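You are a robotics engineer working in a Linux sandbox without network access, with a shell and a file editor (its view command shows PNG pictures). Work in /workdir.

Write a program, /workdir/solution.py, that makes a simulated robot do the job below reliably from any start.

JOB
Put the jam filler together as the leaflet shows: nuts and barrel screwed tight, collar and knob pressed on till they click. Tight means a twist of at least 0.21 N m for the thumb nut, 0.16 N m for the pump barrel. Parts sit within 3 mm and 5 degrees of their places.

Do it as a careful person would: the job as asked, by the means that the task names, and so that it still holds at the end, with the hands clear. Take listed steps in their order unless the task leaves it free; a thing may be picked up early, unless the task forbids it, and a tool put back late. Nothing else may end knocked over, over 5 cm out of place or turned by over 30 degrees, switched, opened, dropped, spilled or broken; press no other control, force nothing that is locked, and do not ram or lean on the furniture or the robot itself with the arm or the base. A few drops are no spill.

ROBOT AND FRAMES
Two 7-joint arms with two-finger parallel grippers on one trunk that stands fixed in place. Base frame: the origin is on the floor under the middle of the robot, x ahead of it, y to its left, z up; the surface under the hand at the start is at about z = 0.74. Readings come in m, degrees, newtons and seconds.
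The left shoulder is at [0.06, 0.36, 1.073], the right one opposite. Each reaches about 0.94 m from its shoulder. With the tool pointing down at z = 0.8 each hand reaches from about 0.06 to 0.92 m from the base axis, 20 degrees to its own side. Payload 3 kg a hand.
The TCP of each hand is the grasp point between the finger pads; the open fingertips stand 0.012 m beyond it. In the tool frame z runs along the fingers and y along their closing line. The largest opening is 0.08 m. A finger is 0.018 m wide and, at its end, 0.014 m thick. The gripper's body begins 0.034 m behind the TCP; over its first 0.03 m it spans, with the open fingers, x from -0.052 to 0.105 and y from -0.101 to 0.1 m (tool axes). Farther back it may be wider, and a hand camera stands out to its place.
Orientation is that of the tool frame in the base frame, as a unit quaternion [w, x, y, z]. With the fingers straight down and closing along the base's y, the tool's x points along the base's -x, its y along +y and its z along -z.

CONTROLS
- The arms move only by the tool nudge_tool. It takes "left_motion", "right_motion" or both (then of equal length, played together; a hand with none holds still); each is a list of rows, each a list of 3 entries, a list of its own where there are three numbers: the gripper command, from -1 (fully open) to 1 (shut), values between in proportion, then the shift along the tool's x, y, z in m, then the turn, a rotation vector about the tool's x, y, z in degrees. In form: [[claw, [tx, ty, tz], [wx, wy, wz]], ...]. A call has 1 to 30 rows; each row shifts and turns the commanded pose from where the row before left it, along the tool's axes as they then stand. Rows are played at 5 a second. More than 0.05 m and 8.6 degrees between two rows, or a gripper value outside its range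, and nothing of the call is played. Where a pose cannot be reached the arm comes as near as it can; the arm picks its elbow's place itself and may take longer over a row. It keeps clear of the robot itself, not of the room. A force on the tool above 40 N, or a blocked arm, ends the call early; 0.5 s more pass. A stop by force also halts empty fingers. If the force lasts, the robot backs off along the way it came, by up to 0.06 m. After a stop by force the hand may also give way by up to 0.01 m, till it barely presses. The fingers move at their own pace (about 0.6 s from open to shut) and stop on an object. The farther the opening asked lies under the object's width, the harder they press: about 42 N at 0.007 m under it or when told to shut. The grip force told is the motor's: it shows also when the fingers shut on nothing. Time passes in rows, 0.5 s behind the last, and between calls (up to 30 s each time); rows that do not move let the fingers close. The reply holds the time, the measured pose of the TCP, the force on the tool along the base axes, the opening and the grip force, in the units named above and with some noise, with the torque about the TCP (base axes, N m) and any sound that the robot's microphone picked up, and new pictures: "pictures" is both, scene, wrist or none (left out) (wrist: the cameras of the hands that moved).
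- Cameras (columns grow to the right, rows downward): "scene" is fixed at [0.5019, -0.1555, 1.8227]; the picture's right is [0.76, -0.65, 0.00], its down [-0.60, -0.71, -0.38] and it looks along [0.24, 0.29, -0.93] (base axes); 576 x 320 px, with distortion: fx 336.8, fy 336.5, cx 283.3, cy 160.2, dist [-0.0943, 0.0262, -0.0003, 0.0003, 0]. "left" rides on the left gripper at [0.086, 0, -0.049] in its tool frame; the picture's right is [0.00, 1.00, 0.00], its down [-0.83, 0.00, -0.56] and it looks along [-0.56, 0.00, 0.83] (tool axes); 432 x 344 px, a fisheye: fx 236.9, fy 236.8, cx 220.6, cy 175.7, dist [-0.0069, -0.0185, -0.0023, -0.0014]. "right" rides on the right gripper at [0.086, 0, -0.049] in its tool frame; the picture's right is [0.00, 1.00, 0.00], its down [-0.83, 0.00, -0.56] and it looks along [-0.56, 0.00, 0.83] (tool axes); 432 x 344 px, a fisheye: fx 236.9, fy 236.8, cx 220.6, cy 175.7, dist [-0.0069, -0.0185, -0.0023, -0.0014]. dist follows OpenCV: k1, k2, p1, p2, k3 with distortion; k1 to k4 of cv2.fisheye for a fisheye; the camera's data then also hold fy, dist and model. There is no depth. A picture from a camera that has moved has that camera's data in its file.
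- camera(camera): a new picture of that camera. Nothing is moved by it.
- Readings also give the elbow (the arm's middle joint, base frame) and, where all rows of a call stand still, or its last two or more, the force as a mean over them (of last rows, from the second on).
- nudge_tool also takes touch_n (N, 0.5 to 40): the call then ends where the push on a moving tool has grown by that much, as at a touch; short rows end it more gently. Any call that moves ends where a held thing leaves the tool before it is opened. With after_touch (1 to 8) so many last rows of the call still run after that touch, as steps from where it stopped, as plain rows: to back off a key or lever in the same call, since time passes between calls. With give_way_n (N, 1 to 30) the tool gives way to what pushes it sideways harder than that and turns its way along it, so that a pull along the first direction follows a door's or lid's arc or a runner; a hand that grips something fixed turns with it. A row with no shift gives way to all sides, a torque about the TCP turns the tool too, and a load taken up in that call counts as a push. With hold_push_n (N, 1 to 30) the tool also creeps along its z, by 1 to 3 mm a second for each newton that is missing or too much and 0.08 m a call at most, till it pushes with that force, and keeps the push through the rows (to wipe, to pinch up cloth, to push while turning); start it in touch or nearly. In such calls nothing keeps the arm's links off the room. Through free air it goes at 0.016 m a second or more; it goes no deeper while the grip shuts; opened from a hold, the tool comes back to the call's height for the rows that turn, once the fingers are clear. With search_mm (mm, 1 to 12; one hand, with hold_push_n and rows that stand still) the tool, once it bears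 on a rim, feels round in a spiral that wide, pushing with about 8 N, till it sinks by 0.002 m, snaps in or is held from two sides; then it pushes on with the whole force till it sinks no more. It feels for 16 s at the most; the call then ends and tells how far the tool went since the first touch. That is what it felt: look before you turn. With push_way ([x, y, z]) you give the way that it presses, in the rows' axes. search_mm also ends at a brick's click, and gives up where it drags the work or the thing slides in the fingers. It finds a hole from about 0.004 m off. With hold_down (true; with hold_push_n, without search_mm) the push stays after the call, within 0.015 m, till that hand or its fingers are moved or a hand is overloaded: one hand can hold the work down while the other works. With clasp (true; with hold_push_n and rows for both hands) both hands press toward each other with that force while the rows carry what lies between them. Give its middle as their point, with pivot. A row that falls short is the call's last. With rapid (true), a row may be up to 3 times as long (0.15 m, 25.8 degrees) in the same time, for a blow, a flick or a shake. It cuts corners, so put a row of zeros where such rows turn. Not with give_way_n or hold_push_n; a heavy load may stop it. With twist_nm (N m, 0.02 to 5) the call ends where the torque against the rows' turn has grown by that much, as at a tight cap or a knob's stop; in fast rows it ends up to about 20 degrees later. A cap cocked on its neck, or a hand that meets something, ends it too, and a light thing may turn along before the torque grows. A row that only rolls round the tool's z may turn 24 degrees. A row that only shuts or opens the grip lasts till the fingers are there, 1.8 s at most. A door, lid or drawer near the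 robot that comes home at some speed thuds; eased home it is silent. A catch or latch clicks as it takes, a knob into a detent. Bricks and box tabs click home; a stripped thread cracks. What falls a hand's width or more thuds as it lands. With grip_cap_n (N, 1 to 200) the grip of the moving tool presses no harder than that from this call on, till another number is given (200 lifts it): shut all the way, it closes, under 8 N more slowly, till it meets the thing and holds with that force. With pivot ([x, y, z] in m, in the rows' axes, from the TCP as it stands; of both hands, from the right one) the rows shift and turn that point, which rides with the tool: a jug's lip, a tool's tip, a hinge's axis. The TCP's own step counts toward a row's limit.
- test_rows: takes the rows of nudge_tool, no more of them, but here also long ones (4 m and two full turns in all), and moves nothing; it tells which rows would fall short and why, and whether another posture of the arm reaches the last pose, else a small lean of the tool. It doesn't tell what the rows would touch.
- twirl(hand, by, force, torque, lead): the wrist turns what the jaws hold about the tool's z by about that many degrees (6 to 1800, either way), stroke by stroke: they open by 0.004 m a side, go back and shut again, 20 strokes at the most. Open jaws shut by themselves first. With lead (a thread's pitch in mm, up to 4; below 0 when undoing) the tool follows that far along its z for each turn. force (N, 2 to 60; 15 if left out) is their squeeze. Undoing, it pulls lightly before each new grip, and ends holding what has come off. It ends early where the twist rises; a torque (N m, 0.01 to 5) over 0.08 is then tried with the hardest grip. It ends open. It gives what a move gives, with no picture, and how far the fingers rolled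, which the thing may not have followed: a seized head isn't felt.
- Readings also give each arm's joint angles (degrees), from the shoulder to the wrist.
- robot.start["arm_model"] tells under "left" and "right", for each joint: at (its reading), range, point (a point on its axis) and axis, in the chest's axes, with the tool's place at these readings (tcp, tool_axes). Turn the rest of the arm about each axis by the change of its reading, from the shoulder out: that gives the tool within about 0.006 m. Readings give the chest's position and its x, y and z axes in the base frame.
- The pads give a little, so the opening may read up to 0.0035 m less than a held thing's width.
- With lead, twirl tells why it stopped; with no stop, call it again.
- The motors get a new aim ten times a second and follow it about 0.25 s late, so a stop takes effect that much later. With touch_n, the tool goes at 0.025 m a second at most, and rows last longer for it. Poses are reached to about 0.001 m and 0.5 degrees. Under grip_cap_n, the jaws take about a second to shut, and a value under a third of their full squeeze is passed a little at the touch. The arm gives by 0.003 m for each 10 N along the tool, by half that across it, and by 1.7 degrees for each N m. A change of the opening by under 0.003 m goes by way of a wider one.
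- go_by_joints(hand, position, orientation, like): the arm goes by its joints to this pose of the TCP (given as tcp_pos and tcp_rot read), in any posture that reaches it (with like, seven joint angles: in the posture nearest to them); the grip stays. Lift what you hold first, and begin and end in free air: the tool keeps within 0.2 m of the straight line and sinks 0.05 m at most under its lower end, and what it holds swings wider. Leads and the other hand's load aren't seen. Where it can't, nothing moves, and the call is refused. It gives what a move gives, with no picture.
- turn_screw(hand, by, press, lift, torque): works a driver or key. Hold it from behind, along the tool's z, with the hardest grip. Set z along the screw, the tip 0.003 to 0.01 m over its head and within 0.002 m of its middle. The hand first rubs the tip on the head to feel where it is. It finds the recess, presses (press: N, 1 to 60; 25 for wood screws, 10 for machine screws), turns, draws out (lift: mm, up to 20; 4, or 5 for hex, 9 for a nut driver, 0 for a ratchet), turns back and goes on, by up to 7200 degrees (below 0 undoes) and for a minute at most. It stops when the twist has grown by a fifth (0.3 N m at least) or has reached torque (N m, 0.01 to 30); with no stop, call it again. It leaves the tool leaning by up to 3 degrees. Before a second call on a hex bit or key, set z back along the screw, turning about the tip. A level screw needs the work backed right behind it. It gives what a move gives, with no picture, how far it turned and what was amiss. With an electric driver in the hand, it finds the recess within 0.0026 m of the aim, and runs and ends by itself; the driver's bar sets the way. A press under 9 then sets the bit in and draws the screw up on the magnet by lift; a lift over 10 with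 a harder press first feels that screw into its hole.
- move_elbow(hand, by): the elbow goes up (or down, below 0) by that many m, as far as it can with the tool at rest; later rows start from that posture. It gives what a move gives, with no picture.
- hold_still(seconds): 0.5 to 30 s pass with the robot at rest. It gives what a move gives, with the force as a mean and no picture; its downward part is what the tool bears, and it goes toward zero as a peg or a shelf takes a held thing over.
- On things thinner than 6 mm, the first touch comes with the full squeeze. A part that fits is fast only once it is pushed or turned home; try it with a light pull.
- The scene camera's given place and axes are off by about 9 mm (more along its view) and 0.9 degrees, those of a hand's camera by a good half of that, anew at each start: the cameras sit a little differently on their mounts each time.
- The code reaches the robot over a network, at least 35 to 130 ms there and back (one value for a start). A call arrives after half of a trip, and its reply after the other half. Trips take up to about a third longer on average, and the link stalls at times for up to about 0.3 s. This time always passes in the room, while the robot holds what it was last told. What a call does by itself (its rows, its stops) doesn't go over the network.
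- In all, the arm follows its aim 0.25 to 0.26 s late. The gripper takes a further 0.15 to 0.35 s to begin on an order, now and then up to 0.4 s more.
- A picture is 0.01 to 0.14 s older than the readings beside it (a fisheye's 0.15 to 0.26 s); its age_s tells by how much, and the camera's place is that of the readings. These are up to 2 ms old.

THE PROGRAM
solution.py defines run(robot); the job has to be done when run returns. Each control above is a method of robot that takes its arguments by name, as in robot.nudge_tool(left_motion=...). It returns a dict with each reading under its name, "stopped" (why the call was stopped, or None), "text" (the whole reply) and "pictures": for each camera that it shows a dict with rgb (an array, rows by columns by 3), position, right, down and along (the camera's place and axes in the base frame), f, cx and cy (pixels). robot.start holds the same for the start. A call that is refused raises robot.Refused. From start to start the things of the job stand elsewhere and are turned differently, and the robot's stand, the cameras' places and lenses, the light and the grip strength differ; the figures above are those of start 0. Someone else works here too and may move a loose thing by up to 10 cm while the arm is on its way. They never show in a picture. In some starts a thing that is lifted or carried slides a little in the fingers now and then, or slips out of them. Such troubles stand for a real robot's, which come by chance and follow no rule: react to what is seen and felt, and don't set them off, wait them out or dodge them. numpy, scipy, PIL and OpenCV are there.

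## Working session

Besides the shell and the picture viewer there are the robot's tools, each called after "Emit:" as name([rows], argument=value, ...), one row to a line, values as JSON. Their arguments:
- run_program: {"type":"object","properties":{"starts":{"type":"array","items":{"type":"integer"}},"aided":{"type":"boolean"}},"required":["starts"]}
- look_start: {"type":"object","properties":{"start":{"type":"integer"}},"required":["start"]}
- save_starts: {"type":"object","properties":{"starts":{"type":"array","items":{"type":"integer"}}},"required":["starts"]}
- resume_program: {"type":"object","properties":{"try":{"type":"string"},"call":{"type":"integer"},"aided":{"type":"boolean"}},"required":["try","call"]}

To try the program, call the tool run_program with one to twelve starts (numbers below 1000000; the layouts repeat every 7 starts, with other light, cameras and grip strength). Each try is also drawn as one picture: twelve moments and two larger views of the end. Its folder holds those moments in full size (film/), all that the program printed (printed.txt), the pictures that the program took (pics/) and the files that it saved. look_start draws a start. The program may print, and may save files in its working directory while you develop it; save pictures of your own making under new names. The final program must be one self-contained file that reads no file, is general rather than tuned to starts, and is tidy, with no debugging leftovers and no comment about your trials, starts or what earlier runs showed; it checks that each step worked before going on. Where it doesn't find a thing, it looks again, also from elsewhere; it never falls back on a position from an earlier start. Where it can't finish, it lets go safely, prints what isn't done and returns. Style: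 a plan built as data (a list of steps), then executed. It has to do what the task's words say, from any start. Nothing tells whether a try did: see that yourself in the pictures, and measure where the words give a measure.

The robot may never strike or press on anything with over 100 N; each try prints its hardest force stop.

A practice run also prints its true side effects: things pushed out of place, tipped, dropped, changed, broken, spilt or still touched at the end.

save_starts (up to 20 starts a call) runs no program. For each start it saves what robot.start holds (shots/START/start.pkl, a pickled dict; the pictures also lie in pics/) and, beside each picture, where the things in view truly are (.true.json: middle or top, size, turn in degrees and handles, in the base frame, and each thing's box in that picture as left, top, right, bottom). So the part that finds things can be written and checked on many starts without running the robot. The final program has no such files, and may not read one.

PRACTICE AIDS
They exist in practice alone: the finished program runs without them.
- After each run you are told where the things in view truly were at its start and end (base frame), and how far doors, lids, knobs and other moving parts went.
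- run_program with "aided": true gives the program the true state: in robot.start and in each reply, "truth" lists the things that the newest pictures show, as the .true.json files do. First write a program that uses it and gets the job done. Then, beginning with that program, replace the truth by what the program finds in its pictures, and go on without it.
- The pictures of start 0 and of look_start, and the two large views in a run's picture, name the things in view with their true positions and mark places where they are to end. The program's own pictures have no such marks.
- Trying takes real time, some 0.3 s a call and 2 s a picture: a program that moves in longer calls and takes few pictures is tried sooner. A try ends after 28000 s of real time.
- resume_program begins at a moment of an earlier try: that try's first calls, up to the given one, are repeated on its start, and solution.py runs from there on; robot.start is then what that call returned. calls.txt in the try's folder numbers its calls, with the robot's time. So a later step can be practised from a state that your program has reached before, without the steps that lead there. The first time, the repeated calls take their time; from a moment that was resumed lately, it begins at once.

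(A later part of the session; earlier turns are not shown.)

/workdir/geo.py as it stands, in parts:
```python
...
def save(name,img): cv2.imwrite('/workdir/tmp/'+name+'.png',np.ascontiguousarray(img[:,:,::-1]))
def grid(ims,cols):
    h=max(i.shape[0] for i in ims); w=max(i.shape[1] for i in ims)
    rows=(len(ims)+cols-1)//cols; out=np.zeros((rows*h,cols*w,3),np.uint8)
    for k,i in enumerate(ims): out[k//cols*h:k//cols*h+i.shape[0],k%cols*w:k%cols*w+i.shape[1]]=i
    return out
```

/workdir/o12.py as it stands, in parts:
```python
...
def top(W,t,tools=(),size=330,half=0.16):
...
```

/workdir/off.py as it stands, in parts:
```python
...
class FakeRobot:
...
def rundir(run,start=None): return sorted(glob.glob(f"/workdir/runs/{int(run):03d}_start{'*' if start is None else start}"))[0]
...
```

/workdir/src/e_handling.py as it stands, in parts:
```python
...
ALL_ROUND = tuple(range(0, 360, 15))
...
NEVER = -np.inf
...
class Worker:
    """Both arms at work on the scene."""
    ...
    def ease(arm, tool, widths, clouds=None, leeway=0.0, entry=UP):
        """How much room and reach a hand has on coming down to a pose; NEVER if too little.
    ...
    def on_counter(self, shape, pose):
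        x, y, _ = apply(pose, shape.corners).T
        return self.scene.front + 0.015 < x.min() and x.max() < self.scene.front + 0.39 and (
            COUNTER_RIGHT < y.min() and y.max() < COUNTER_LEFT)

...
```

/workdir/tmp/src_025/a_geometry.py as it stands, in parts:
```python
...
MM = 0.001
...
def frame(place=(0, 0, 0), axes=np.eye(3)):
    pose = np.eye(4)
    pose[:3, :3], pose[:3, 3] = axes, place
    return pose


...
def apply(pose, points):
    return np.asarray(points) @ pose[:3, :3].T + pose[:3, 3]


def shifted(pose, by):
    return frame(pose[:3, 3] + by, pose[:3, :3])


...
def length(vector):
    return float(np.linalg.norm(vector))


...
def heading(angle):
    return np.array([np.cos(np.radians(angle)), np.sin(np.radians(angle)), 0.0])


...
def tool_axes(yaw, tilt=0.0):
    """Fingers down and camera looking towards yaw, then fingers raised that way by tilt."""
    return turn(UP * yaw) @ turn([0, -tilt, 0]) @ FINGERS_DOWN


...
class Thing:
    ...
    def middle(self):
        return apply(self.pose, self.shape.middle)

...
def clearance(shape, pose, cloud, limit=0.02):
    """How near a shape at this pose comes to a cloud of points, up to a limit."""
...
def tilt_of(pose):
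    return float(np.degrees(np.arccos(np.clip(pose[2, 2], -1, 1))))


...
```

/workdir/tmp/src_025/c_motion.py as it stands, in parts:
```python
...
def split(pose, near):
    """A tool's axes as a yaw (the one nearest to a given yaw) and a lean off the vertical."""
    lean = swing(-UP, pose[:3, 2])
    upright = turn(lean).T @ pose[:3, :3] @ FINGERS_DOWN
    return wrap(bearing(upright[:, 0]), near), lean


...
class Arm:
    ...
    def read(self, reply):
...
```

View /workdir/tmp/a.png

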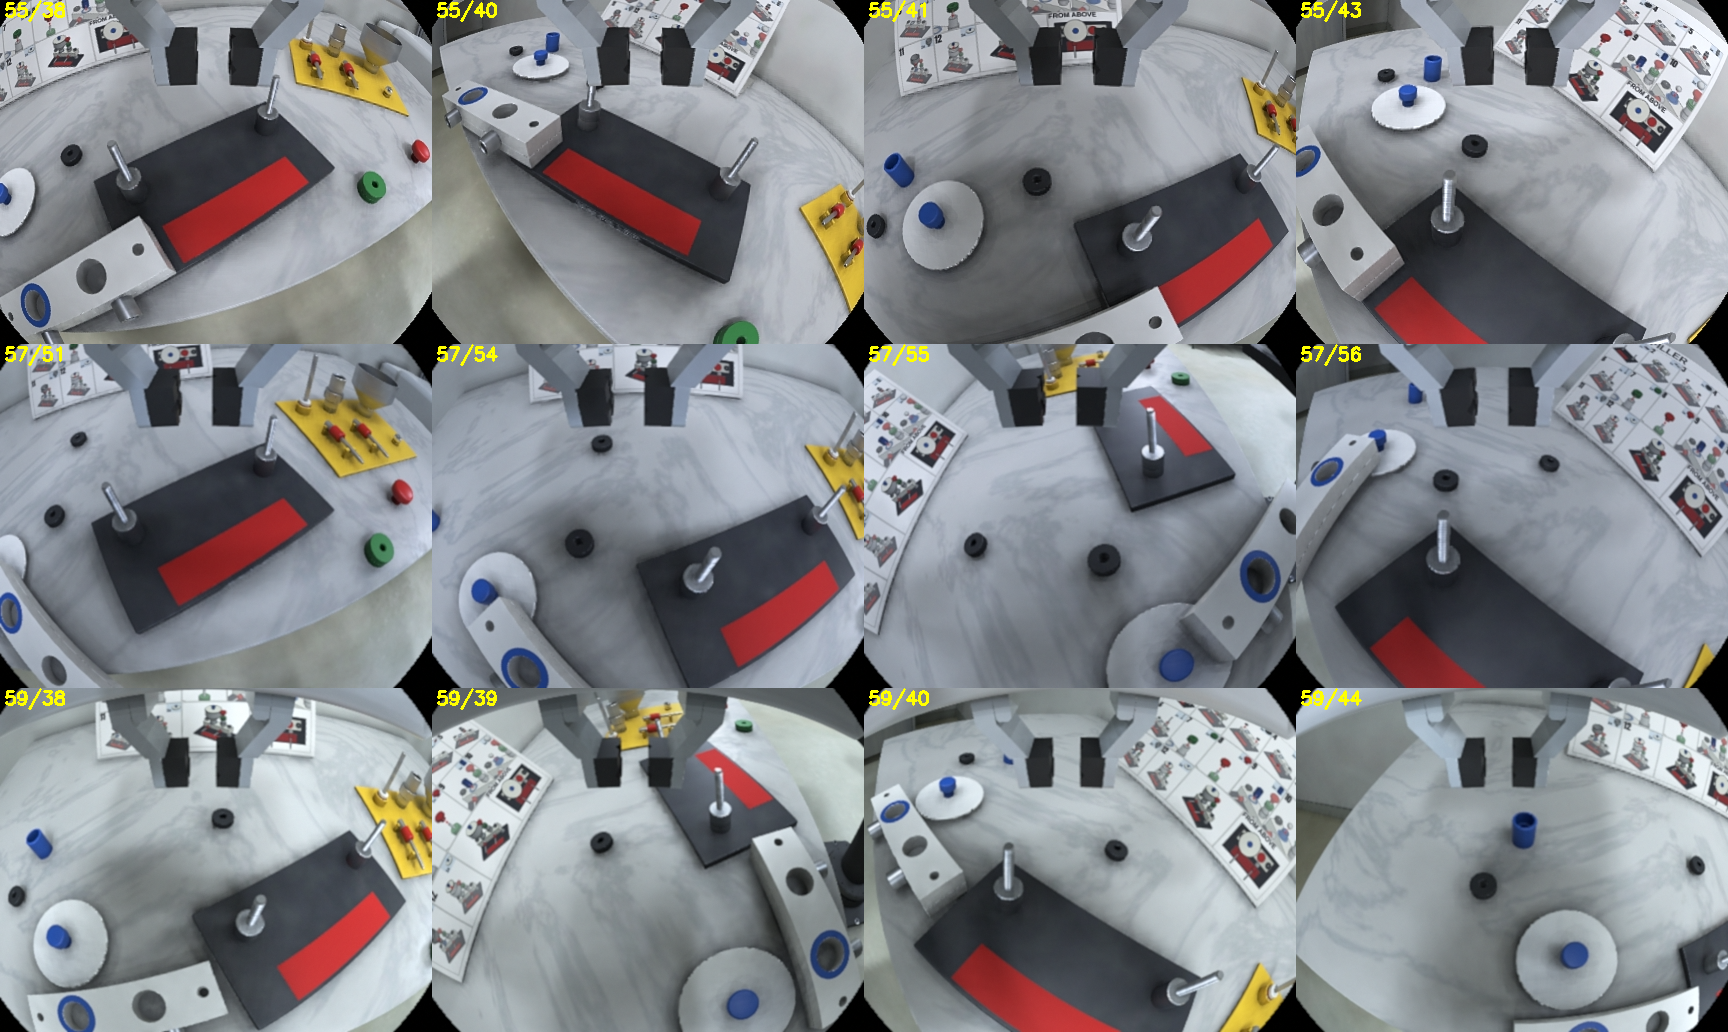

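```bash
cd /workdir; V=1 ./lg 025 57 '254.0.LOCATED' | head -24 | cut -c1-200; for s in 50 52 54; do echo "== $s"; G='LOCATED|SETBACK|INJECT|DROPPED|stopover|shove|turn over|aside' W=200 ./lg 025 $s '=====.6' | head -24; done; cat sim2.py o12.py
```

```text
== 50
 334.1 INJECT right nozzle row 13 of 20
 342.4 SETBACK the right nozzle has slipped out of the fingers
 346.0 DROPPED right nozzle [0.6101 0.1057 0.8253]
 402.0 LOCATED right nozzle q 0.79 pic 45 [712.6 10.1 750.2] yaw -71.1 lean [ 29.8 -87.2] d err [-0.9 0.2 -1.5] tyaw 109.0 ttilt 90
 402.0 stopover right nozzle 94 False -inf
 402.0 stopover right nozzle 94 False -inf
 402.0 shove right nozzle right [-0.0433 -0.025 0. ] 0
 477.0 LOCATED right nozzle q 0.78 pic 52 [671.6 -13.3 749.6] yaw -71.1 lean [ 29.5 -86.4] d err [-0.9 0.8 -0.5] tyaw 109.0 ttilt 90
 517.5 aside hopper [ 0.8418 -0.193 0.746 ] [ 0.623 -0.302 0.74 ]
 560.3 INJECT barrel row 12 of 22
 568.8 SETBACK the barrel has slipped out of the fingers
 572.5 DROPPED barrel [0.7111 0.1494 0.8973]
 662.8 LOCATED barrel q 0.84 pic 73 [775. 21.4 762.8] yaw -10.7 lean [ 87.7 -16.7] d err [-1. 0.6 0.3] tyaw -11.0 ttilt 90
 662.8 stopover barrel 0 False -inf
 662.8 turn over barrel left 2 48.72 21
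 901.9 SETBACK the fingers missed the board
 920.6 INJECT piston row 14 of 17
 928.5 SETBACK the piston has slipped out of the fingers
 932.2 DROPPED piston [0.7104 0.1464 0.9752]
1261.3 LOCATED piston q 0.72 pic 135 [932.9 -32.8 748.2] yaw -121.4 lean [-46.7 -76.5] d err [-3.9 -4.6 -1.4] tyaw 57.0 ttilt 90
1261.3 stopover piston 0 False -inf
1261.3 stopover piston 94 False -inf
1261.3 stopover piston 0 False -inf
1261.3 stopover piston 94 False -inf
== 52
 307.8 INJECT right nozzle row 11 of 16
 314.8 SETBACK the right nozzle has slipped out of the fingers
 318.0 DROPPED right nozzle [0.6232 0.1055 0.8222]
 372.2 LOCATED right nozzle q 0.79 pic 42 [689.8 83.9 761.4] yaw -71.3 lean [ 29.1 -85.9] d err [-0.7 0.1 -0.1] tyaw -71.0 ttilt 91
 414.9 aside hopper [ 0.8435 -0.164 0.746 ] [ 0.841 -0.322 0.74 ]
 453.5 INJECT barrel row 7 of 18
 460.8 SETBACK the barrel has slipped out of the fingers
 464.0 DROPPED barrel [0.7211 0.156 0.9023]
 546.0 LOCATED barrel q 0.91 pic 63 [801.1 25.5 745.4] yaw 132.5 d err [ 0.1 -0.5 -0.1] tyaw -87.0 ttilt 0
 711.6 SETBACK the fingers missed the board
 730.2 INJECT piston row 10 of 16
 736.7 SETBACK the piston has slipped out of the fingers
 739.9 DROPPED piston [0.7178 0.1583 0.9748]
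 909.5 LOCATED piston q 0.77 pic 97 [766.4 75.8 750.3] yaw 40.5 lean [69.3 59.2] d err [-0.2 0.2 -0.8] tyaw 40.0 ttilt 90
 909.5 stopover piston 0 False -inf
 909.5 stopover piston 94 False -inf
 909.5 stopover piston 0 False -inf
 909.5 stopover piston 94 False -inf
 909.5 SETBACK no hand can get at the piston
 926.8 stopover piston 0 False -inf
 926.8 stopover piston 94 False -inf
 926.8 stopover piston 0 False -inf
 926.8 stopover piston 94 False -inf
 926.8 SETBACK no hand can get at the piston
== 54
 341.7 INJECT left nozzle row 6 of 22
 350.4 SETBACK the left nozzle has slipped out of the fingers
 353.9 DROPPED left nozzle [0.5864 0.1743 0.825 ]
 447.7 LOCATED left nozzle q 0.77 pic 50 [818.9 81.9 750.9] yaw -72.8 lean [ 27.8 -89.6] d err [ 0.1 0.3 -2.1] tyaw -73.0 ttilt 90
 447.7 stopover left nozzle 94 False -inf
 447.7 stopover left nozzle 94 False -inf
 447.7 SETBACK no hand can get at the left nozzle
 464.4 stopover left nozzle 94 False -inf
 464.4 stopover left nozzle 94 False -inf
 464.4 SETBACK no hand can get at the left nozzle
 474.0 stopover left nozzle 94 False -inf
 474.0 stopover left nozzle 94 False -inf
 474.0 SETBACK no hand can get at the left nozzle
 483.2 stopover left nozzle 94 False -inf
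 483.2 stopover left nozzle 94 False -inf
 483.2 SETBACK no hand can get at the left nozzle
"""recovery planning for tumbled parts: python3 sim2.py regex [n] [v]"""
from sim import *
import re, traceback
from multiprocessing import Pool
def prepared(seed,upto):
    W=world(seed); sc=W.scene; sc['base'].pose=work_place(sc)
    for t in sc.small():
        if clearance(t.shape,t.pose,sweep(sc['base'].shape,[sc['base'].pose]))<0.012: t.pose=W.places(t,ground(t.middle),0)[0]
    for n,st in enumerate(PLAN[:upto]):
        if st.seat: st.seat.fill(sc,0); sc[st.seat.part].finished=True
    if upto>8 and not sc['hopper'].fitted: sc['hopper'].pose=rested(sc['hopper'].shape,np.array([0.64,-0.25,TABLE]))
    for a in W.arms: a.pose=a.rest
    return W
def setup(a):
    n,tilt,seed=a; rng=np.random.default_rng(seed*100+n); st=PLAN[n]; W=prepared(seed%7,n); sc=W.scene; t=sc[st.seat.part]
    src=ground(t.middle); dst=ground(st.seat.pose(sc)[:3,3])
    for _ in range(300):
        spot=src+(dst-src)*rng.uniform(0,0.6)+np.r_[rng.normal(0,0.04,2),0]
        pose=rested(t.shape,spot,rng.uniform(0,360),tilt)
        for z in (0,0.006,0.012):
            p=shifted(pose,z*UP); ok=min([clearance(o.shape,o.pose,apply(p,t.shape.skin)) for o in sc.known(t)]+[clearance(t.shape,p,sc.cloud(t))])>-0.0005
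            if ok: break
        if ok and spot[0]>0.57: break
    t.pose=p; return W,st,t
def one(a):
    n,tilt,seed=a; W,st,t=setup(a); p=t.pose; LOG.clear(); t0=time.time()
    try: st.carry_out(W); r='ok'
    except Setback as e: r=f'FAIL {e}'
    except Exception: r='CRASH '+traceback.format_exc()[-700:]
    return f"{t.name} {tilt} s{seed} at {(t.last_pose if 0 else p)[:3,3].round(3)} {time.time()-t0:.0f}s {r} | "+'; '.join(l.replace('choose ','').replace(t.name+' ','') for l in LOG if l.startswith(('stop','turn','aside','REACH','shove','roll','relay')+(('choose','meet') if len(sys.argv)>3 else ())))
if __name__=='__main__':
    N=int(sys.argv[2]) if len(sys.argv)>2 else 2
    jobs=[(n,tilt,s+3*n) for n,st in enumerate(PLAN) if st.seat for tilt in RESTS[st.seat.part.split()[-1]] for s in range(N) if re.search(sys.argv[1],f'{st.seat.part} {tilt}$')]
    for r in Pool(int(os.environ.get("P",2))).imap(one,jobs): print(r,flush=True)
from o10 import *
def top(W,t,tools=(),size=330,half=0.16):
    im=np.full((size,size,3),255,np.uint8); c=t.middle
    def px(P): return np.c_[size/2-(P[:,1]-c[1])/half*size/2,size/2-(P[:,0]-c[0])/half*size/2].astype(np.int32)
    pcs=[(apply(o.pose,pc.points),o) for o in W.scene.known() for pc in o.shape.solids]
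    for P,o in sorted(pcs,key=lambda x:x[0][:,2].max()):
        g=int(np.clip(230-(P[:,2].max()-TABLE)*1500,40,230)); h=cv2.convexHull(px(P))
        cv2.fillConvexPoly(im,h,(255,60,60) if o is t else (g,g,g)); cv2.polylines(im,[h],True,(0,0,0))
    cv2.polylines(im,[cv2.convexHull(px(apply(t.pose,t.shape.corners)))],True,(255,0,0))
    return im
if __name__=='__main__':
    ims=[]
    for a in [(6,94,18),(6,94,19),(8,0,25),(9,94,27),(9,94,28),(10,0,30),(10,90,31),(12,90,36)]:
        W,st,t=setup(a); print(t.name,a,t.middle.round(3),round(bearing(t.pose[:3,2])),'here',lst(W,t,t.pose),'ign',lst(W,t,t.pose,W.scene.small()),'\n   there',lst(W,t,st.seat.pose(W.scene,st.seat.rest)))
        ims.append(top(W,t))
    save('a',grid(ims,4))
```

```bash
cd /workdir; cat o10.py | head -30; cat > o13.py <<'E'
from o12 import *
import ast
def last_state(run,s,step):
    d=rundir(run,s); st=ast.literal_eval(open(f'{d}/state_{step}.txt').read()); W=Worker(FakeRobot(0))
    by={**W.scene.things,'left':W.left,'right':W.right,None:None}
    for k,(c,o,f) in st['things'].items():
        t=W.scene[k]; t.carrier,t.offset,t.fitted=by[c],None if o is None else np.array(o),f
    W.scene.front=st['front']
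    for a in W.arms: a.pose=a.rest
    return W
CASES=[(50,10,'piston'),(52,10,'piston'),(54,6,'left nozzle'),(56,11,'collar'),(53,15,'hopper'),(60,6,'left nozzle')]
if __name__=='__main__':
    ims=[]
    for s,step,n in CASES:
        W=last_state(25,s,step); t=W.scene[n]
        if not t.known: print(s,'unknown'); continue
        print(s,n,t.middle.round(3),round(tilt_of(t.pose)),t.carrier)
        ims.append(top(W,t,size=420,half=0.2))
    save('a',grid(ims,3))
E
python3 o13.py
```

```text
from sim2 import *
def put(W,name,spot,yaw,tilt,z=0):
    t=W.scene[name]; t.pose=shifted(rested(t.shape,np.array([*spot,TABLE]),yaw,tilt),z*UP); return t
def lst(W,t,pose,ign=()):
    g=GRIPS[t.kind]
    return [(k[0].side[0],g.index(k[1]),k[1].pitches[k[2]//len(k[1].asides)],round(float(v[0]))) for k,v in W.ways(t,pose,g,ign).items()]
if __name__=='__main__':
    W=prepared(5,4); t=put(W,'left nut',(0.764,0.457),0,180)
    print(lst(W,t,t.pose))
    W=prepared(5,11); t=put(W,'knob',(0.675,-0.059),0,180)
    print(lst(W,t,t.pose))
    g=GRIPS['knob']; spot=W.places(t,np.array([0.645,-0.1,TABLE]),0)[0]
    offers={k:v for k,v in W.ways(t,spot,g).items()}; print(lst(W,t,spot))
    picks=W.ways(t,t.pose,g)
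    for key,(e,tool) in list(picks.items())[:30]:
        given=inverse(t.pose)@tool; giver=key[0]; width=key[1].width
        leaving=[drawn_back(given,by) for by in (0,0.015,0.03,0.06)]
        cloud=np.vstack([sweep(HAND,leaving,2),sweep(fingers(round(width)),[given],1),sweep(fingers(round(width)+12),leaving,1)])
        out=[]
        for (arm,grip,index),spin in product(offers,(0,90)):
            if arm is giver or grip.pitches[index] not in (0,20,-20): continue
            taken=frame(axes=turn(UP*(bearing(given[:3,1])+spin)))@list(grip.holds())[index]
            coming=[drawn_back(taken,by) for by in (0,0.015,0.03,0.06)]
            tips=min(clearance(fingers(round(grip.width)),taken,cloud),*[clearance(fingers(grip.opening),tool,cloud) for tool in coming])
            body=min(clearance(HAND,tool,cloud) for tool in coming)
            out.append((grip.pitches[index],spin,round(tips*1e3),round(body*1e3),round(float(W.meeting(giver,given,taken)[0]),1)))
        print(giver.side,key[1].pitches[key[2]],out)
50 piston [ 0.885 -0.004  0.749] 90 None
52 piston [0.803 0.033 0.749] 91 None
54 left nozzle [0.775 0.068 0.748] 94 None
56 collar [0.921 0.089 0.758] 92 None
53 hopper [0.836 0.001 0.779] 63 None
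60 left nozzle [0.687 0.046 0.748] 91 None
```

View /workdir/tmp/a.png

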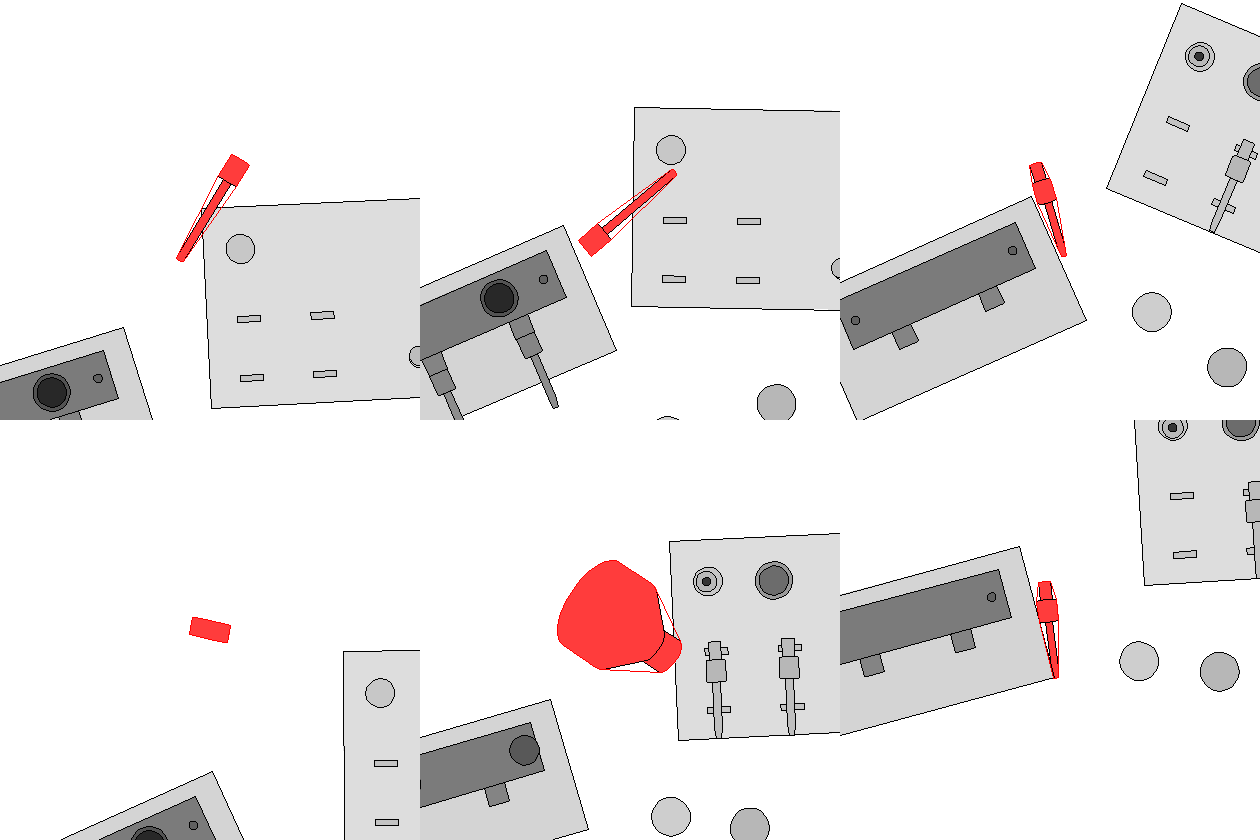

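```bash
cd /workdir; cat > o14.py <<'E'
from o13 import *
for s,step,n in CASES[:3]:
    W=last_state(25,s,step); thing=W.scene[n]; self=W
    shape, cloud = thing.shape, self.scene.cloud(thing)
    skin = apply(thing.pose, shape.skin)
    top = skin[skin[:, 2] > skin[:, 2].max() - 2 * MM].mean(0)
    tools = [frame(top, tool_axes(yaw, lean)) @ frame((0, 0, -0.014)) for yaw, lean in product(ALL_ROUND[::2], range(-45, 46, 15))]
    starts = sorted([(self.ease(arm, tool, (0, 0), (cloud,)), arm, tool) for arm, tool in product(self.arms, tools)], key=first, reverse=True)[:8]
    print(s,top,[(round(e,1),a.side,round(length(split(t,0)[1]))) for e,a,t in starts if e>NEVER], W.scene.front)
    for angle in ALL_ROUND[::2]:
        by = 0.05 * heading(angle)
        room = [clearance(shape, shifted(thing.pose, share * by), cloud, 0.04) for share in (0, 0.2, 0.5, 1)]
        print('  ',angle,np.round(np.array(room)*1e3,1),self.on_counter(shape, shifted(thing.pose, by)))
E
python3 o14.py
```

```text
50 [ 0.9213 -0.0265  0.7574] [] 0.5500000000000002
   0 [-1.4 -1.3  2.5 15.1] False
   30 [-1.4 -0.9 11.  32.9] False
   60 [-1.4 -0.1 14.  33.7] False
   90 [-1.4 -1.1 10.3 25.8] True
   120 [-1.4 -1.3  1.4  7.1] True
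   150 [-1.4 -1.5 -1.5 -7.5] True
   180 [-1.4 -1.4 -3.  -7.4] True
   210 [-1.4 -1.3 -1.6 -7.4] True
   240 [-1.4 -1.4 -1.4 -3.8] True
   270 [-1.4 -1.2 -1.4 -1.4] True
   300 [-1.4 -1.2 -1.2 -1.1] False
   330 [-1.4 -1.3 -1.2 -1. ] False
52 [0.7756 0.066  0.7591] [(np.float64(14.8), 'left', 0)] 0.5480000000000002
   0 [-1.7 -1.8 -1.8 -1.7] True
   30 [-1.7 -1.6 -1.8 -1.6] True
   60 [-1.7 -1.7 -4.8  3.1] True
   90 [-1.7 -1.7 -7.5 -7.9] True
   120 [-1.7 -1.6 -9.1 -8. ] True
   150 [-1.7 -1.7 -8.6 -8.2] True
   180 [-1.7 -1.7 -1.7 -8.1] True
   210 [-1.7 -1.5 -1.7 -2.1] True
   240 [-1.7 -1.5 -1.6 -5.6] True
   270 [-1.7 -1.5 -1.6 -5.6] True
   300 [-1.7 -1.8 -1.8 -5.7] True
   330 [-1.7 -1.8 -1.7 -1.7] True
54 [0.794  0.0744 0.758 ] [(np.float64(12.4), 'left', 0)] 0.5480000000000002
   0 [ 2.6  6.6 13.1 23.1] True
   30 [ 2.6  2.   1.1 -0.3] True
   60 [ 2.6 -2.2 -0.9 -0.5] True
   90 [ 2.6 -5.9 -0.8 -1.2] True
   120 [ 2.6 -6.1 -7.5 -6.7] True
   150 [ 2.6 -4.7 -6.6 -6.3] True
   180 [ 2.6 -1.2 -6.7 -6.6] True
   210 [2.6 3.8 5.4 8.2] True
   240 [ 2.6  8.4 16.8 17.7] True
   270 [ 2.6 11.8 24.1  0.6] True
   300 [ 2.6 12.3 25.3  4.9] True
   330 [ 2.6 10.8 22.7 16.8] True
```

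```bash
cd /workdir; V=1 ./lg 025 57 'LOCATED' | sed -n '1,26p' | cut -c1-180;  for s in 51 53 60; do echo "== $s"; G='LOCATED|SETBACK|INJECT|DROPPED|stopover|shove|turn over|aside|choose|40 N|force on' W=170 ./lg 025 $s "=====.$([ $s = 60 ] && echo 6 || echo 15)" | head -44; done
```

```text
 254.0 LOCATED block q 0.95 pic 25 [834.3 476. 739.6] yaw -108.0 lean [ 0. -0.] d err [-0.2 -0.2 -0.6] tyaw -108.0 ttilt 0
 275.2 #128 l 15 [654.5 181. 902.8] y-16.7 t0.4 F 0.5 -0.3 0.1 M 0.0 0.0 -0.03 w 0.0 16.3
 276.4 confirm base q 0.94 pic 31 [678.7 173.4 740. ] yaw -73.6 d [-0.1 -0.4 0. ] err [-0.3 0.4 1.8] tyaw -73.0 ttilt 0
 276.4 choose block left 0 41.882 -117 0
 276.4 aside cage [0.7749 0.4903 0.74 ] [0.77 0.6 0.74]
 276.4 choose cage left 0 49.442 -34 0
 281.4 #131 l 13 [775.4 490.5 816.5] y-23.5 t0.3 F -0.9 0.4 0.3 M 0.02 -0.03 -0.05 w 44.4 0.1
 282.5 confirm cage q 0.90 pic 32 [775.3 490.1 740. ] yaw 22.2 d [ 0.4 -0.2 0. ] err [0.3 0.1 0.1] tyaw -79.0 ttilt 0
 285.8 #134 l 12 {touch_n: 4} [775.3 490.4 771.8] y-23.0 t0.3 F 0.0 0.4 -0.8 M -0.04 -0.04 0.01 w 44.4 0.0
 286.9 confirm cage q 0.89 pic 33 [775.8 490.1 740. ] yaw 21.7 d [ 0.5 -0.1 0. ] err [0.8 0.1 0.1] tyaw -79.0 ttilt 0
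 289.1 #137 l 1 [775.3 490.4 771.6] y-23.0 t0.3 F 0.3 0.6 0.2 M 0.04 -0.01 0.0 w 27.2 20.9
 291.8 #138 l 10 [769.5 599.6 824.4] y14.7 t0.2 F -0.7 -0.9 0.4 M 0.01 0.0 0.01 w 27.2 20.2
 294.2 #141 l 3 [769.8 599.7 792.9] y15.2 t0.2 F 0.6 -0.6 0.5 M 0.0 0.02 0.0 w 27.2 20.7
 295.4 held cage q 0.72 pic 35 [769. 599.3 762.2] yaw 60.2 lean [-0.3 0.3] d [-1. -0.4 0.8] err [ 0.1 -0.6 0.4] tyaw -41.0 ttilt 0
 299.5 #144 l 13 {touch_n: 2} [769.9 600.1 771.8] y15.2 t0.4 F 0.5 0.2 -1.1 M 0.0 -0.02 -0.03 w 27.2 21.1 TOUCH13
 301.0 #145 l 1 [770. 600.2 771.8] y15.2 t0.4 F -0.2 -0.2 0.6 M 0.01 0.02 0.01 w 38.8 0.2
 302.4 #146 l 4 [769.9 600.2 811.4] y15.2 t0.4 F 0.5 -0.1 0.0 M -0.01 -0.01 -0.02 w 38.8 0.1
 307.7 #147 l 22 [834.1 476. 806.6] y-108.1 t0.3 F 0.4 0.1 -0.8 M 0.03 -0.01 0.06 w 70.2 0.0
 308.8 confirm block q 0.90 pic 36 [834. 476. 739.6] yaw -108.1 lean [ 0. -0.] d [-0.3 -0. 0. ] err [-0.5 -0.2 -0.6] tyaw -108.0 ttilt 0
 312.1 #150 l 12 {touch_n: 4} [834.7 476.1 762.1] y-108.1 t0.2 F -0.1 0.0 -0.2 M -0.03 -0.01 0.01 w 70.2 0.0
 313.2 confirm block q 0.49 pic 37 [834.4 476.2 739.6] yaw -108.1 lean [ 0. -0.] d [0.4 0.3 0. ] err [-0.1 0. -0.6] tyaw -108.0 ttilt 0
 313.2 SETBACK the block is not where it was
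 313.2 ===== 3 block onto the studs
 314.7 MARK 3 call 153
 316.9 #155 l 1 [834.7 476.1 762.1] y-108.1 t0.2 F 0.4 -1.3 -1.0 M 0.01 0.0 0.0 w 80.1 0.0
 318.3 #156 l 4 [834.4 475.7 802. ] y-108.0 t0.2 F 0.3 -0.3 -1.2 M 0.03 0.01 -0.01 w 80.1 0.1
== 51
 912.7 choose hopper right 0 47.397 1 10
 929.4 INJECT hopper row 13 of 27
 939.2 SETBACK the hopper has slipped out of the fingers
 942.8 DROPPED hopper [0.6884 0.2082 0.9318]
1028.1 LOCATED hopper q 0.86 pic 107 [786.8 2.4 755.7] yaw 156.9 lean [-57.6 24.6] d err [ 0.3 0.3 -0.3] tyaw -31.0 ttilt 62
1028.1 stopover hopper 0 False -inf
1028.1 stopover hopper 63 False -inf
1028.1 stopover hopper 0 False -inf
1028.1 stopover hopper 63 False -inf
1028.1 shove hopper left [0.0129 0.0483 0. ] 15
1127.7 LOCATED hopper q 0.86 pic 114 [801.5 -2.9 761. ] yaw 149.8 lean [-58.4 34. ] d err [0.7 0.1 0.2] tyaw -26.0 ttilt 68
1127.7 stopover hopper 0 False -inf
1127.7 stopover hopper 63 False -inf
1127.7 stopover hopper 0 False -inf
1127.7 stopover hopper 63 False -inf
1127.7 shove hopper right [-0.0483 -0.0129 0. ] 30
1237.0 LOCATED hopper q 0.92 pic 121 [797. -1.1 755.1] yaw 162.7 lean [-59.7 18.6] d err [0.3 0.3 0.3] tyaw -24.0 ttilt 62
1237.0 stopover hopper 0 False -inf
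1237.0 stopover hopper 63 False -inf
1237.0 stopover hopper 0 False -inf
1237.0 stopover hopper 63 False -inf
1237.0 shove hopper left [0.0129 0.0483 0. ] 15
1339.4 LOCATED hopper q 0.93 pic 128 [798.6 -1.1 755.9] yaw 169.0 lean [-61.3 12. ] d err [ 0.1 -0.5 0. ] tyaw -21.0 ttilt 62
1339.4 SETBACK no hand can take the hopper to its place
1357.6 stopover hopper 0 False -inf
1357.6 stopover hopper 63 False -inf
1357.6 stopover hopper 0 False -inf
1357.6 stopover hopper 63 False -inf
1357.6 shove hopper left [0.025 0.0433 0. ] 15
1445.0 LOCATED hopper q 0.91 pic 135 [792.2 -4. 759.3] yaw 162.8 lean [-62.8 19.4] d err [ 0.7 -0.4 -0.1] tyaw -24.0 ttilt 66
1445.0 stopover hopper 0 False -inf
1445.0 stopover hopper 63 False -inf
1445.0 stopover hopper 0 False -inf
1445.0 stopover hopper 63 False -inf
1445.0 shove hopper left [0.0129 0.0483 0. ] 15
1542.5 LOCATED hopper q 0.85 pic 142 [798.5 -18.1 762.2] yaw 149.9 lean [-59.1 34.3] d err [-0.1 0.2 -0.3] tyaw -26.0 ttilt 68
1542.5 stopover hopper 0 False -inf
1542.5 turn over hopper left 2 29.175 44
1634.0 choose hopper left 0 49.774 -11 0
1677.2 choose lid left 0 49.868 1 0
1689.6 INJECT lid row 8 of 20
1697.5 SETBACK the lid has slipped out of the fingers
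1699.9 DROPPED lid [0.6883 0.2089 0.9791]
1757.1 LOCATED lid q 0.99 pic 166 [650.4 379.2 739.7] yaw 77.9 d err [ 0.4 0.2 -0.5] tyaw -85.0 ttilt 0
== 53
1295.6 choose hopper right 0 46.395 -6 10
1312.2 INJECT hopper row 13 of 29
1322.0 SETBACK the hopper has slipped out of the fingers
1325.1 DROPPED hopper [0.6898 0.2144 0.9296]
1587.4 LOCATED hopper q 0.82 pic 167 [789.7 -36.8 755.6] yaw -144.3 lean [-51.2 -36.9] d err [-0.4 0.5 0.3] tyaw -78.0 ttilt 63
1587.4 stopover hopper 0 False -inf
1587.4 stopover hopper 63 False -inf
1587.4 stopover hopper 0 False -inf
1587.4 stopover hopper 63 False -inf
1587.4 shove hopper left [-0.05 0. 0. ] 0
1699.7 LOCATED hopper q 0.87 pic 174 [819. -36.5 755.9] yaw 150.0 lean [-54.9 31.7] d err [-0.6 -0.7 0.4] tyaw -13.0 ttilt 63
1699.7 stopover hopper 0 False -inf
1699.7 stopover hopper 63 False -inf
1699.7 stopover hopper 0 False -inf
1699.7 stopover hopper 63 False -inf
1699.7 shove hopper left [-0.0433 0.025 0. ] 30
1795.6 LOCATED hopper q 0.88 pic 181 [815.4 -35.9 756.4] yaw 147.0 lean [-53.4 34.7] d err [-0.1 -0.3 -0.4] tyaw -16.0 ttilt 63
1795.6 stopover hopper 0 False -inf
1795.6 stopover hopper 63 False -inf
1795.6 stopover hopper 0 False -inf
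1795.6 stopover hopper 63 False -inf
1795.6 shove hopper left [-0.0433 0.025 0. ] 30
1891.2 LOCATED hopper q 0.89 pic 188 [811. -35.6 755.7] yaw 146.1 lean [-52.1 35. ] d err [-0.2 0.4 -0.3] tyaw -19.0 ttilt 63
1891.2 SETBACK no hand can take the hopper to its place
1906.5 stopover hopper 0 False -inf
1906.5 stopover hopper 63 False -inf
1906.5 stopover hopper 0 False -inf
1906.5 stopover hopper 63 False -inf
1906.5 shove hopper left [-0.0433 0.025 0. ] 30
1995.2 LOCATED hopper q 0.89 pic 195 [788.6 -31.3 755.6] yaw -170.9 lean [-61.6 -9.9] d err [-0.4 -0.4 -0.2] tyaw -35.0 ttilt 62
1995.2 stopover hopper 0 False -inf
1995.2 stopover hopper 63 False -inf
1995.2 stopover hopper 0 False -inf
1995.2 stopover hopper 63 False -inf
1995.2 shove hopper right [-0.0483 -0.0129 0. ] 15
== 60
 321.8 choose left nozzle right 0 46.482 18 10
 339.4 INJECT left nozzle row 7 of 23
 348.2 SETBACK the left nozzle has slipped out of the fingers
 351.5 DROPPED left nozzle [0.5807 0.1961 0.8249]
 405.9 LOCATED left nozzle q 0.76 pic 43 [760.4 26.6 750.5] yaw -88.3 lean [ 2.7 -92.2] d err [-0.5 0.2 -1.3] tyaw 93.0 ttilt 90
 405.9 stopover left nozzle 94 False -inf
 405.9 stopover left nozzle 94 False -inf
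 405.9 shove left nozzle right [ 0.0483 -0.0129 0. ] 15
 433.7 #210 r 11 {hp: 12} [763.8 13.5 754.3] y89.2 t15.0 F -0.1 -0.5 0.5 M -0.02 0.01 0.0 w 6.0 0.0 stops so far: 1, the hardest at 40 N stopped in row 9 (right hand): th
 513.6 LOCATED left nozzle q 0.75 pic 50 [775.4 59.1 750.1] yaw -86.1 lean [ 6.4 -93. ] d err [-0.4 -0.1 -1.5] tyaw 95.0 ttilt 90
 513.6 stopover left nozzle 94 False -inf
 513.6 stopover left nozzle 94 False -inf
 513.6 shove left nozzle right [-0.0354 -0.0354 0. ] 15
 542.4 #247 r 18 {touch_n: 3} [747.8 54.5 771.1] y88.5 t14.9 F 1.0 -0.6 0.9 M 0.04 0.0 0.0 w 0.1 31.8 stops so far: 1, the hardest at 40 N TOUCH11
 545.2 #248 r 11 {hp: 12} [716.6 23.7 754.2] y88.3 t15.9 F 7.4 9.5 11.4 M 0.07 0.06 -0.06 w 0.1 31.9 stops so far: 1, the hardest at 40 N
 919.0 LOCATED left nozzle q 0.74 pic 87 [755.4 56.8 750.2] yaw -83.5 lean [ 10.5 -93. ] d err [-0.2 0.6 -1.6] tyaw -83.0 ttilt 90
 919.0 stopover left nozzle 94 False -inf
 919.0 stopover left nozzle 94 False -inf
 919.0 shove left nozzle right [-0.0354 -0.0354 0. ] 15
 945.9 #377 r 19 {touch_n: 3} [729. 50.9 771.4] y87.3 t15.4 F -0.5 -0.3 0.5 M 0.01 -0.04 -0.04 w 0.1 32.4 stops so far: 1, the hardest at 40 N TOUCH12
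 948.6 #378 r 11 {hp: 12} [696.4 19.3 754.2] y87.2 t15.6 F 6.6 6.8 9.8 M 0.02 -0.01 -0.04 w 0.1 31.7 stops so far: 1, the hardest at 40 N
1338.5 LOCATED left nozzle q 0.75 pic 130 [732.6 51.6 748.2] yaw -82.9 lean [ 11.2 -90. ] d err [-0.1 -0.1 -1.3] tyaw 98.0 ttilt 90
1338.5 SETBACK no hand can take the left nozzle to its place
1352.2 stopover left nozzle 94 False -inf
1352.2 stopover left nozzle 94 False -inf
1352.2 shove left nozzle right [-0.0354 -0.0354 0. ] 30
1370.9 #522 r 18 {touch_n: 3} [708. 43. 772.8] y-60.3 t30.1 F -1.2 -1.4 0.9 M 0.02 0.03 0.01 w 0.1 32.2 stops so far: 1, the hardest at 40 N TOUCH10
1373.6 #523 r 11 {hp: 12} [674.8 11.6 755.3] y-59.9 t30.1 F 4.5 6.9 8.3 M 0.13 -0.07 0.01 w 0.1 31.1 stops so far: 1, the hardest at 40 N
1534.8 LOCATED left nozzle q 0.76 pic 152 [697.8 48. 751.6] yaw -72.6 lean [ 28.5 -91.1] d err [-0.9 -1.7 -1.8] tyaw -75.0 ttilt 90
1534.8 stopover left nozzle 94 False -inf
1534.8 stopover left nozzle 94 False -inf
1534.8 shove left nozzle right [-0.0354 -0.0354 0. ] 15
1563.0 #587 r 18 {touch_n: 3} [674.6 39.1 772.9] y31.0 t14.9 F -0.7 0.0 0.4 M 0.01 0.02 -0.01 w 0.1 31.6 stops so far: 1, the hardest at 40 N TOUCH11
1564.3 #588 r 11 {hp: 12} [671. 34.1 773.2] y30.4 t15.4 F -0.4 -0.4 2.2 M 0.02 -0.03 0.0 w 10.6 0.0 stops so far: 2, the hardest at 40 N stopped in row 4 (right hand): th
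1640.1 LOCATED left nozzle q 0.79 pic 162 [697.1 39. 751.8] yaw -72.5 lean [ 28.9 -91.7] d err [-0.5 -0.7 -3.1] tyaw -75.0 ttilt 90
1640.1 stopover left nozzle 94 False -inf
1640.1 stopover left nozzle 94 False -inf
1640.1 shove left nozzle right [-0.0433 -0.025 0. ] 15
1667.1 #626 r 19 {touch_n: 3} [675.7 32.2 773. ] y30.4 t15.1 F -0.7 0.2 0.0 M 0.02 -0.03 -0.01 w 0.1 31.2 stops so far: 2, the hardest at 40 N TOUCH11
1669.9 #627 r 11 {hp: 12} [636.8 8.1 772.3] y30.4 t15.7 F 4.2 1.3 12.4 M 0.0 -0.01 0.0 w 0.1 31.6 stops so far: 2, the hardest at 40 N
1726.6 LOCATED left nozzle q 0.76 pic 172 [658.8 13.3 750.4] yaw -74.4 lean [ 25. -89.4] d err [-0.5 -0.1 -0.9] tyaw -74.0 ttilt 90
1726.6 choose left nozzle left 1 44.782 48 3
1758.9 #666 l 18 {touch_n: 4} [635.4 210.5 802.5] y15.3 t1.8 F 0.4 -0.1 -1.1 M -0.01 0.0 -0.01 w 17.8 41.2 stops so far: 2, the hardest at 40 N TOUCH18
1764.5 choose right nozzle right 0 42.975 13 20
```

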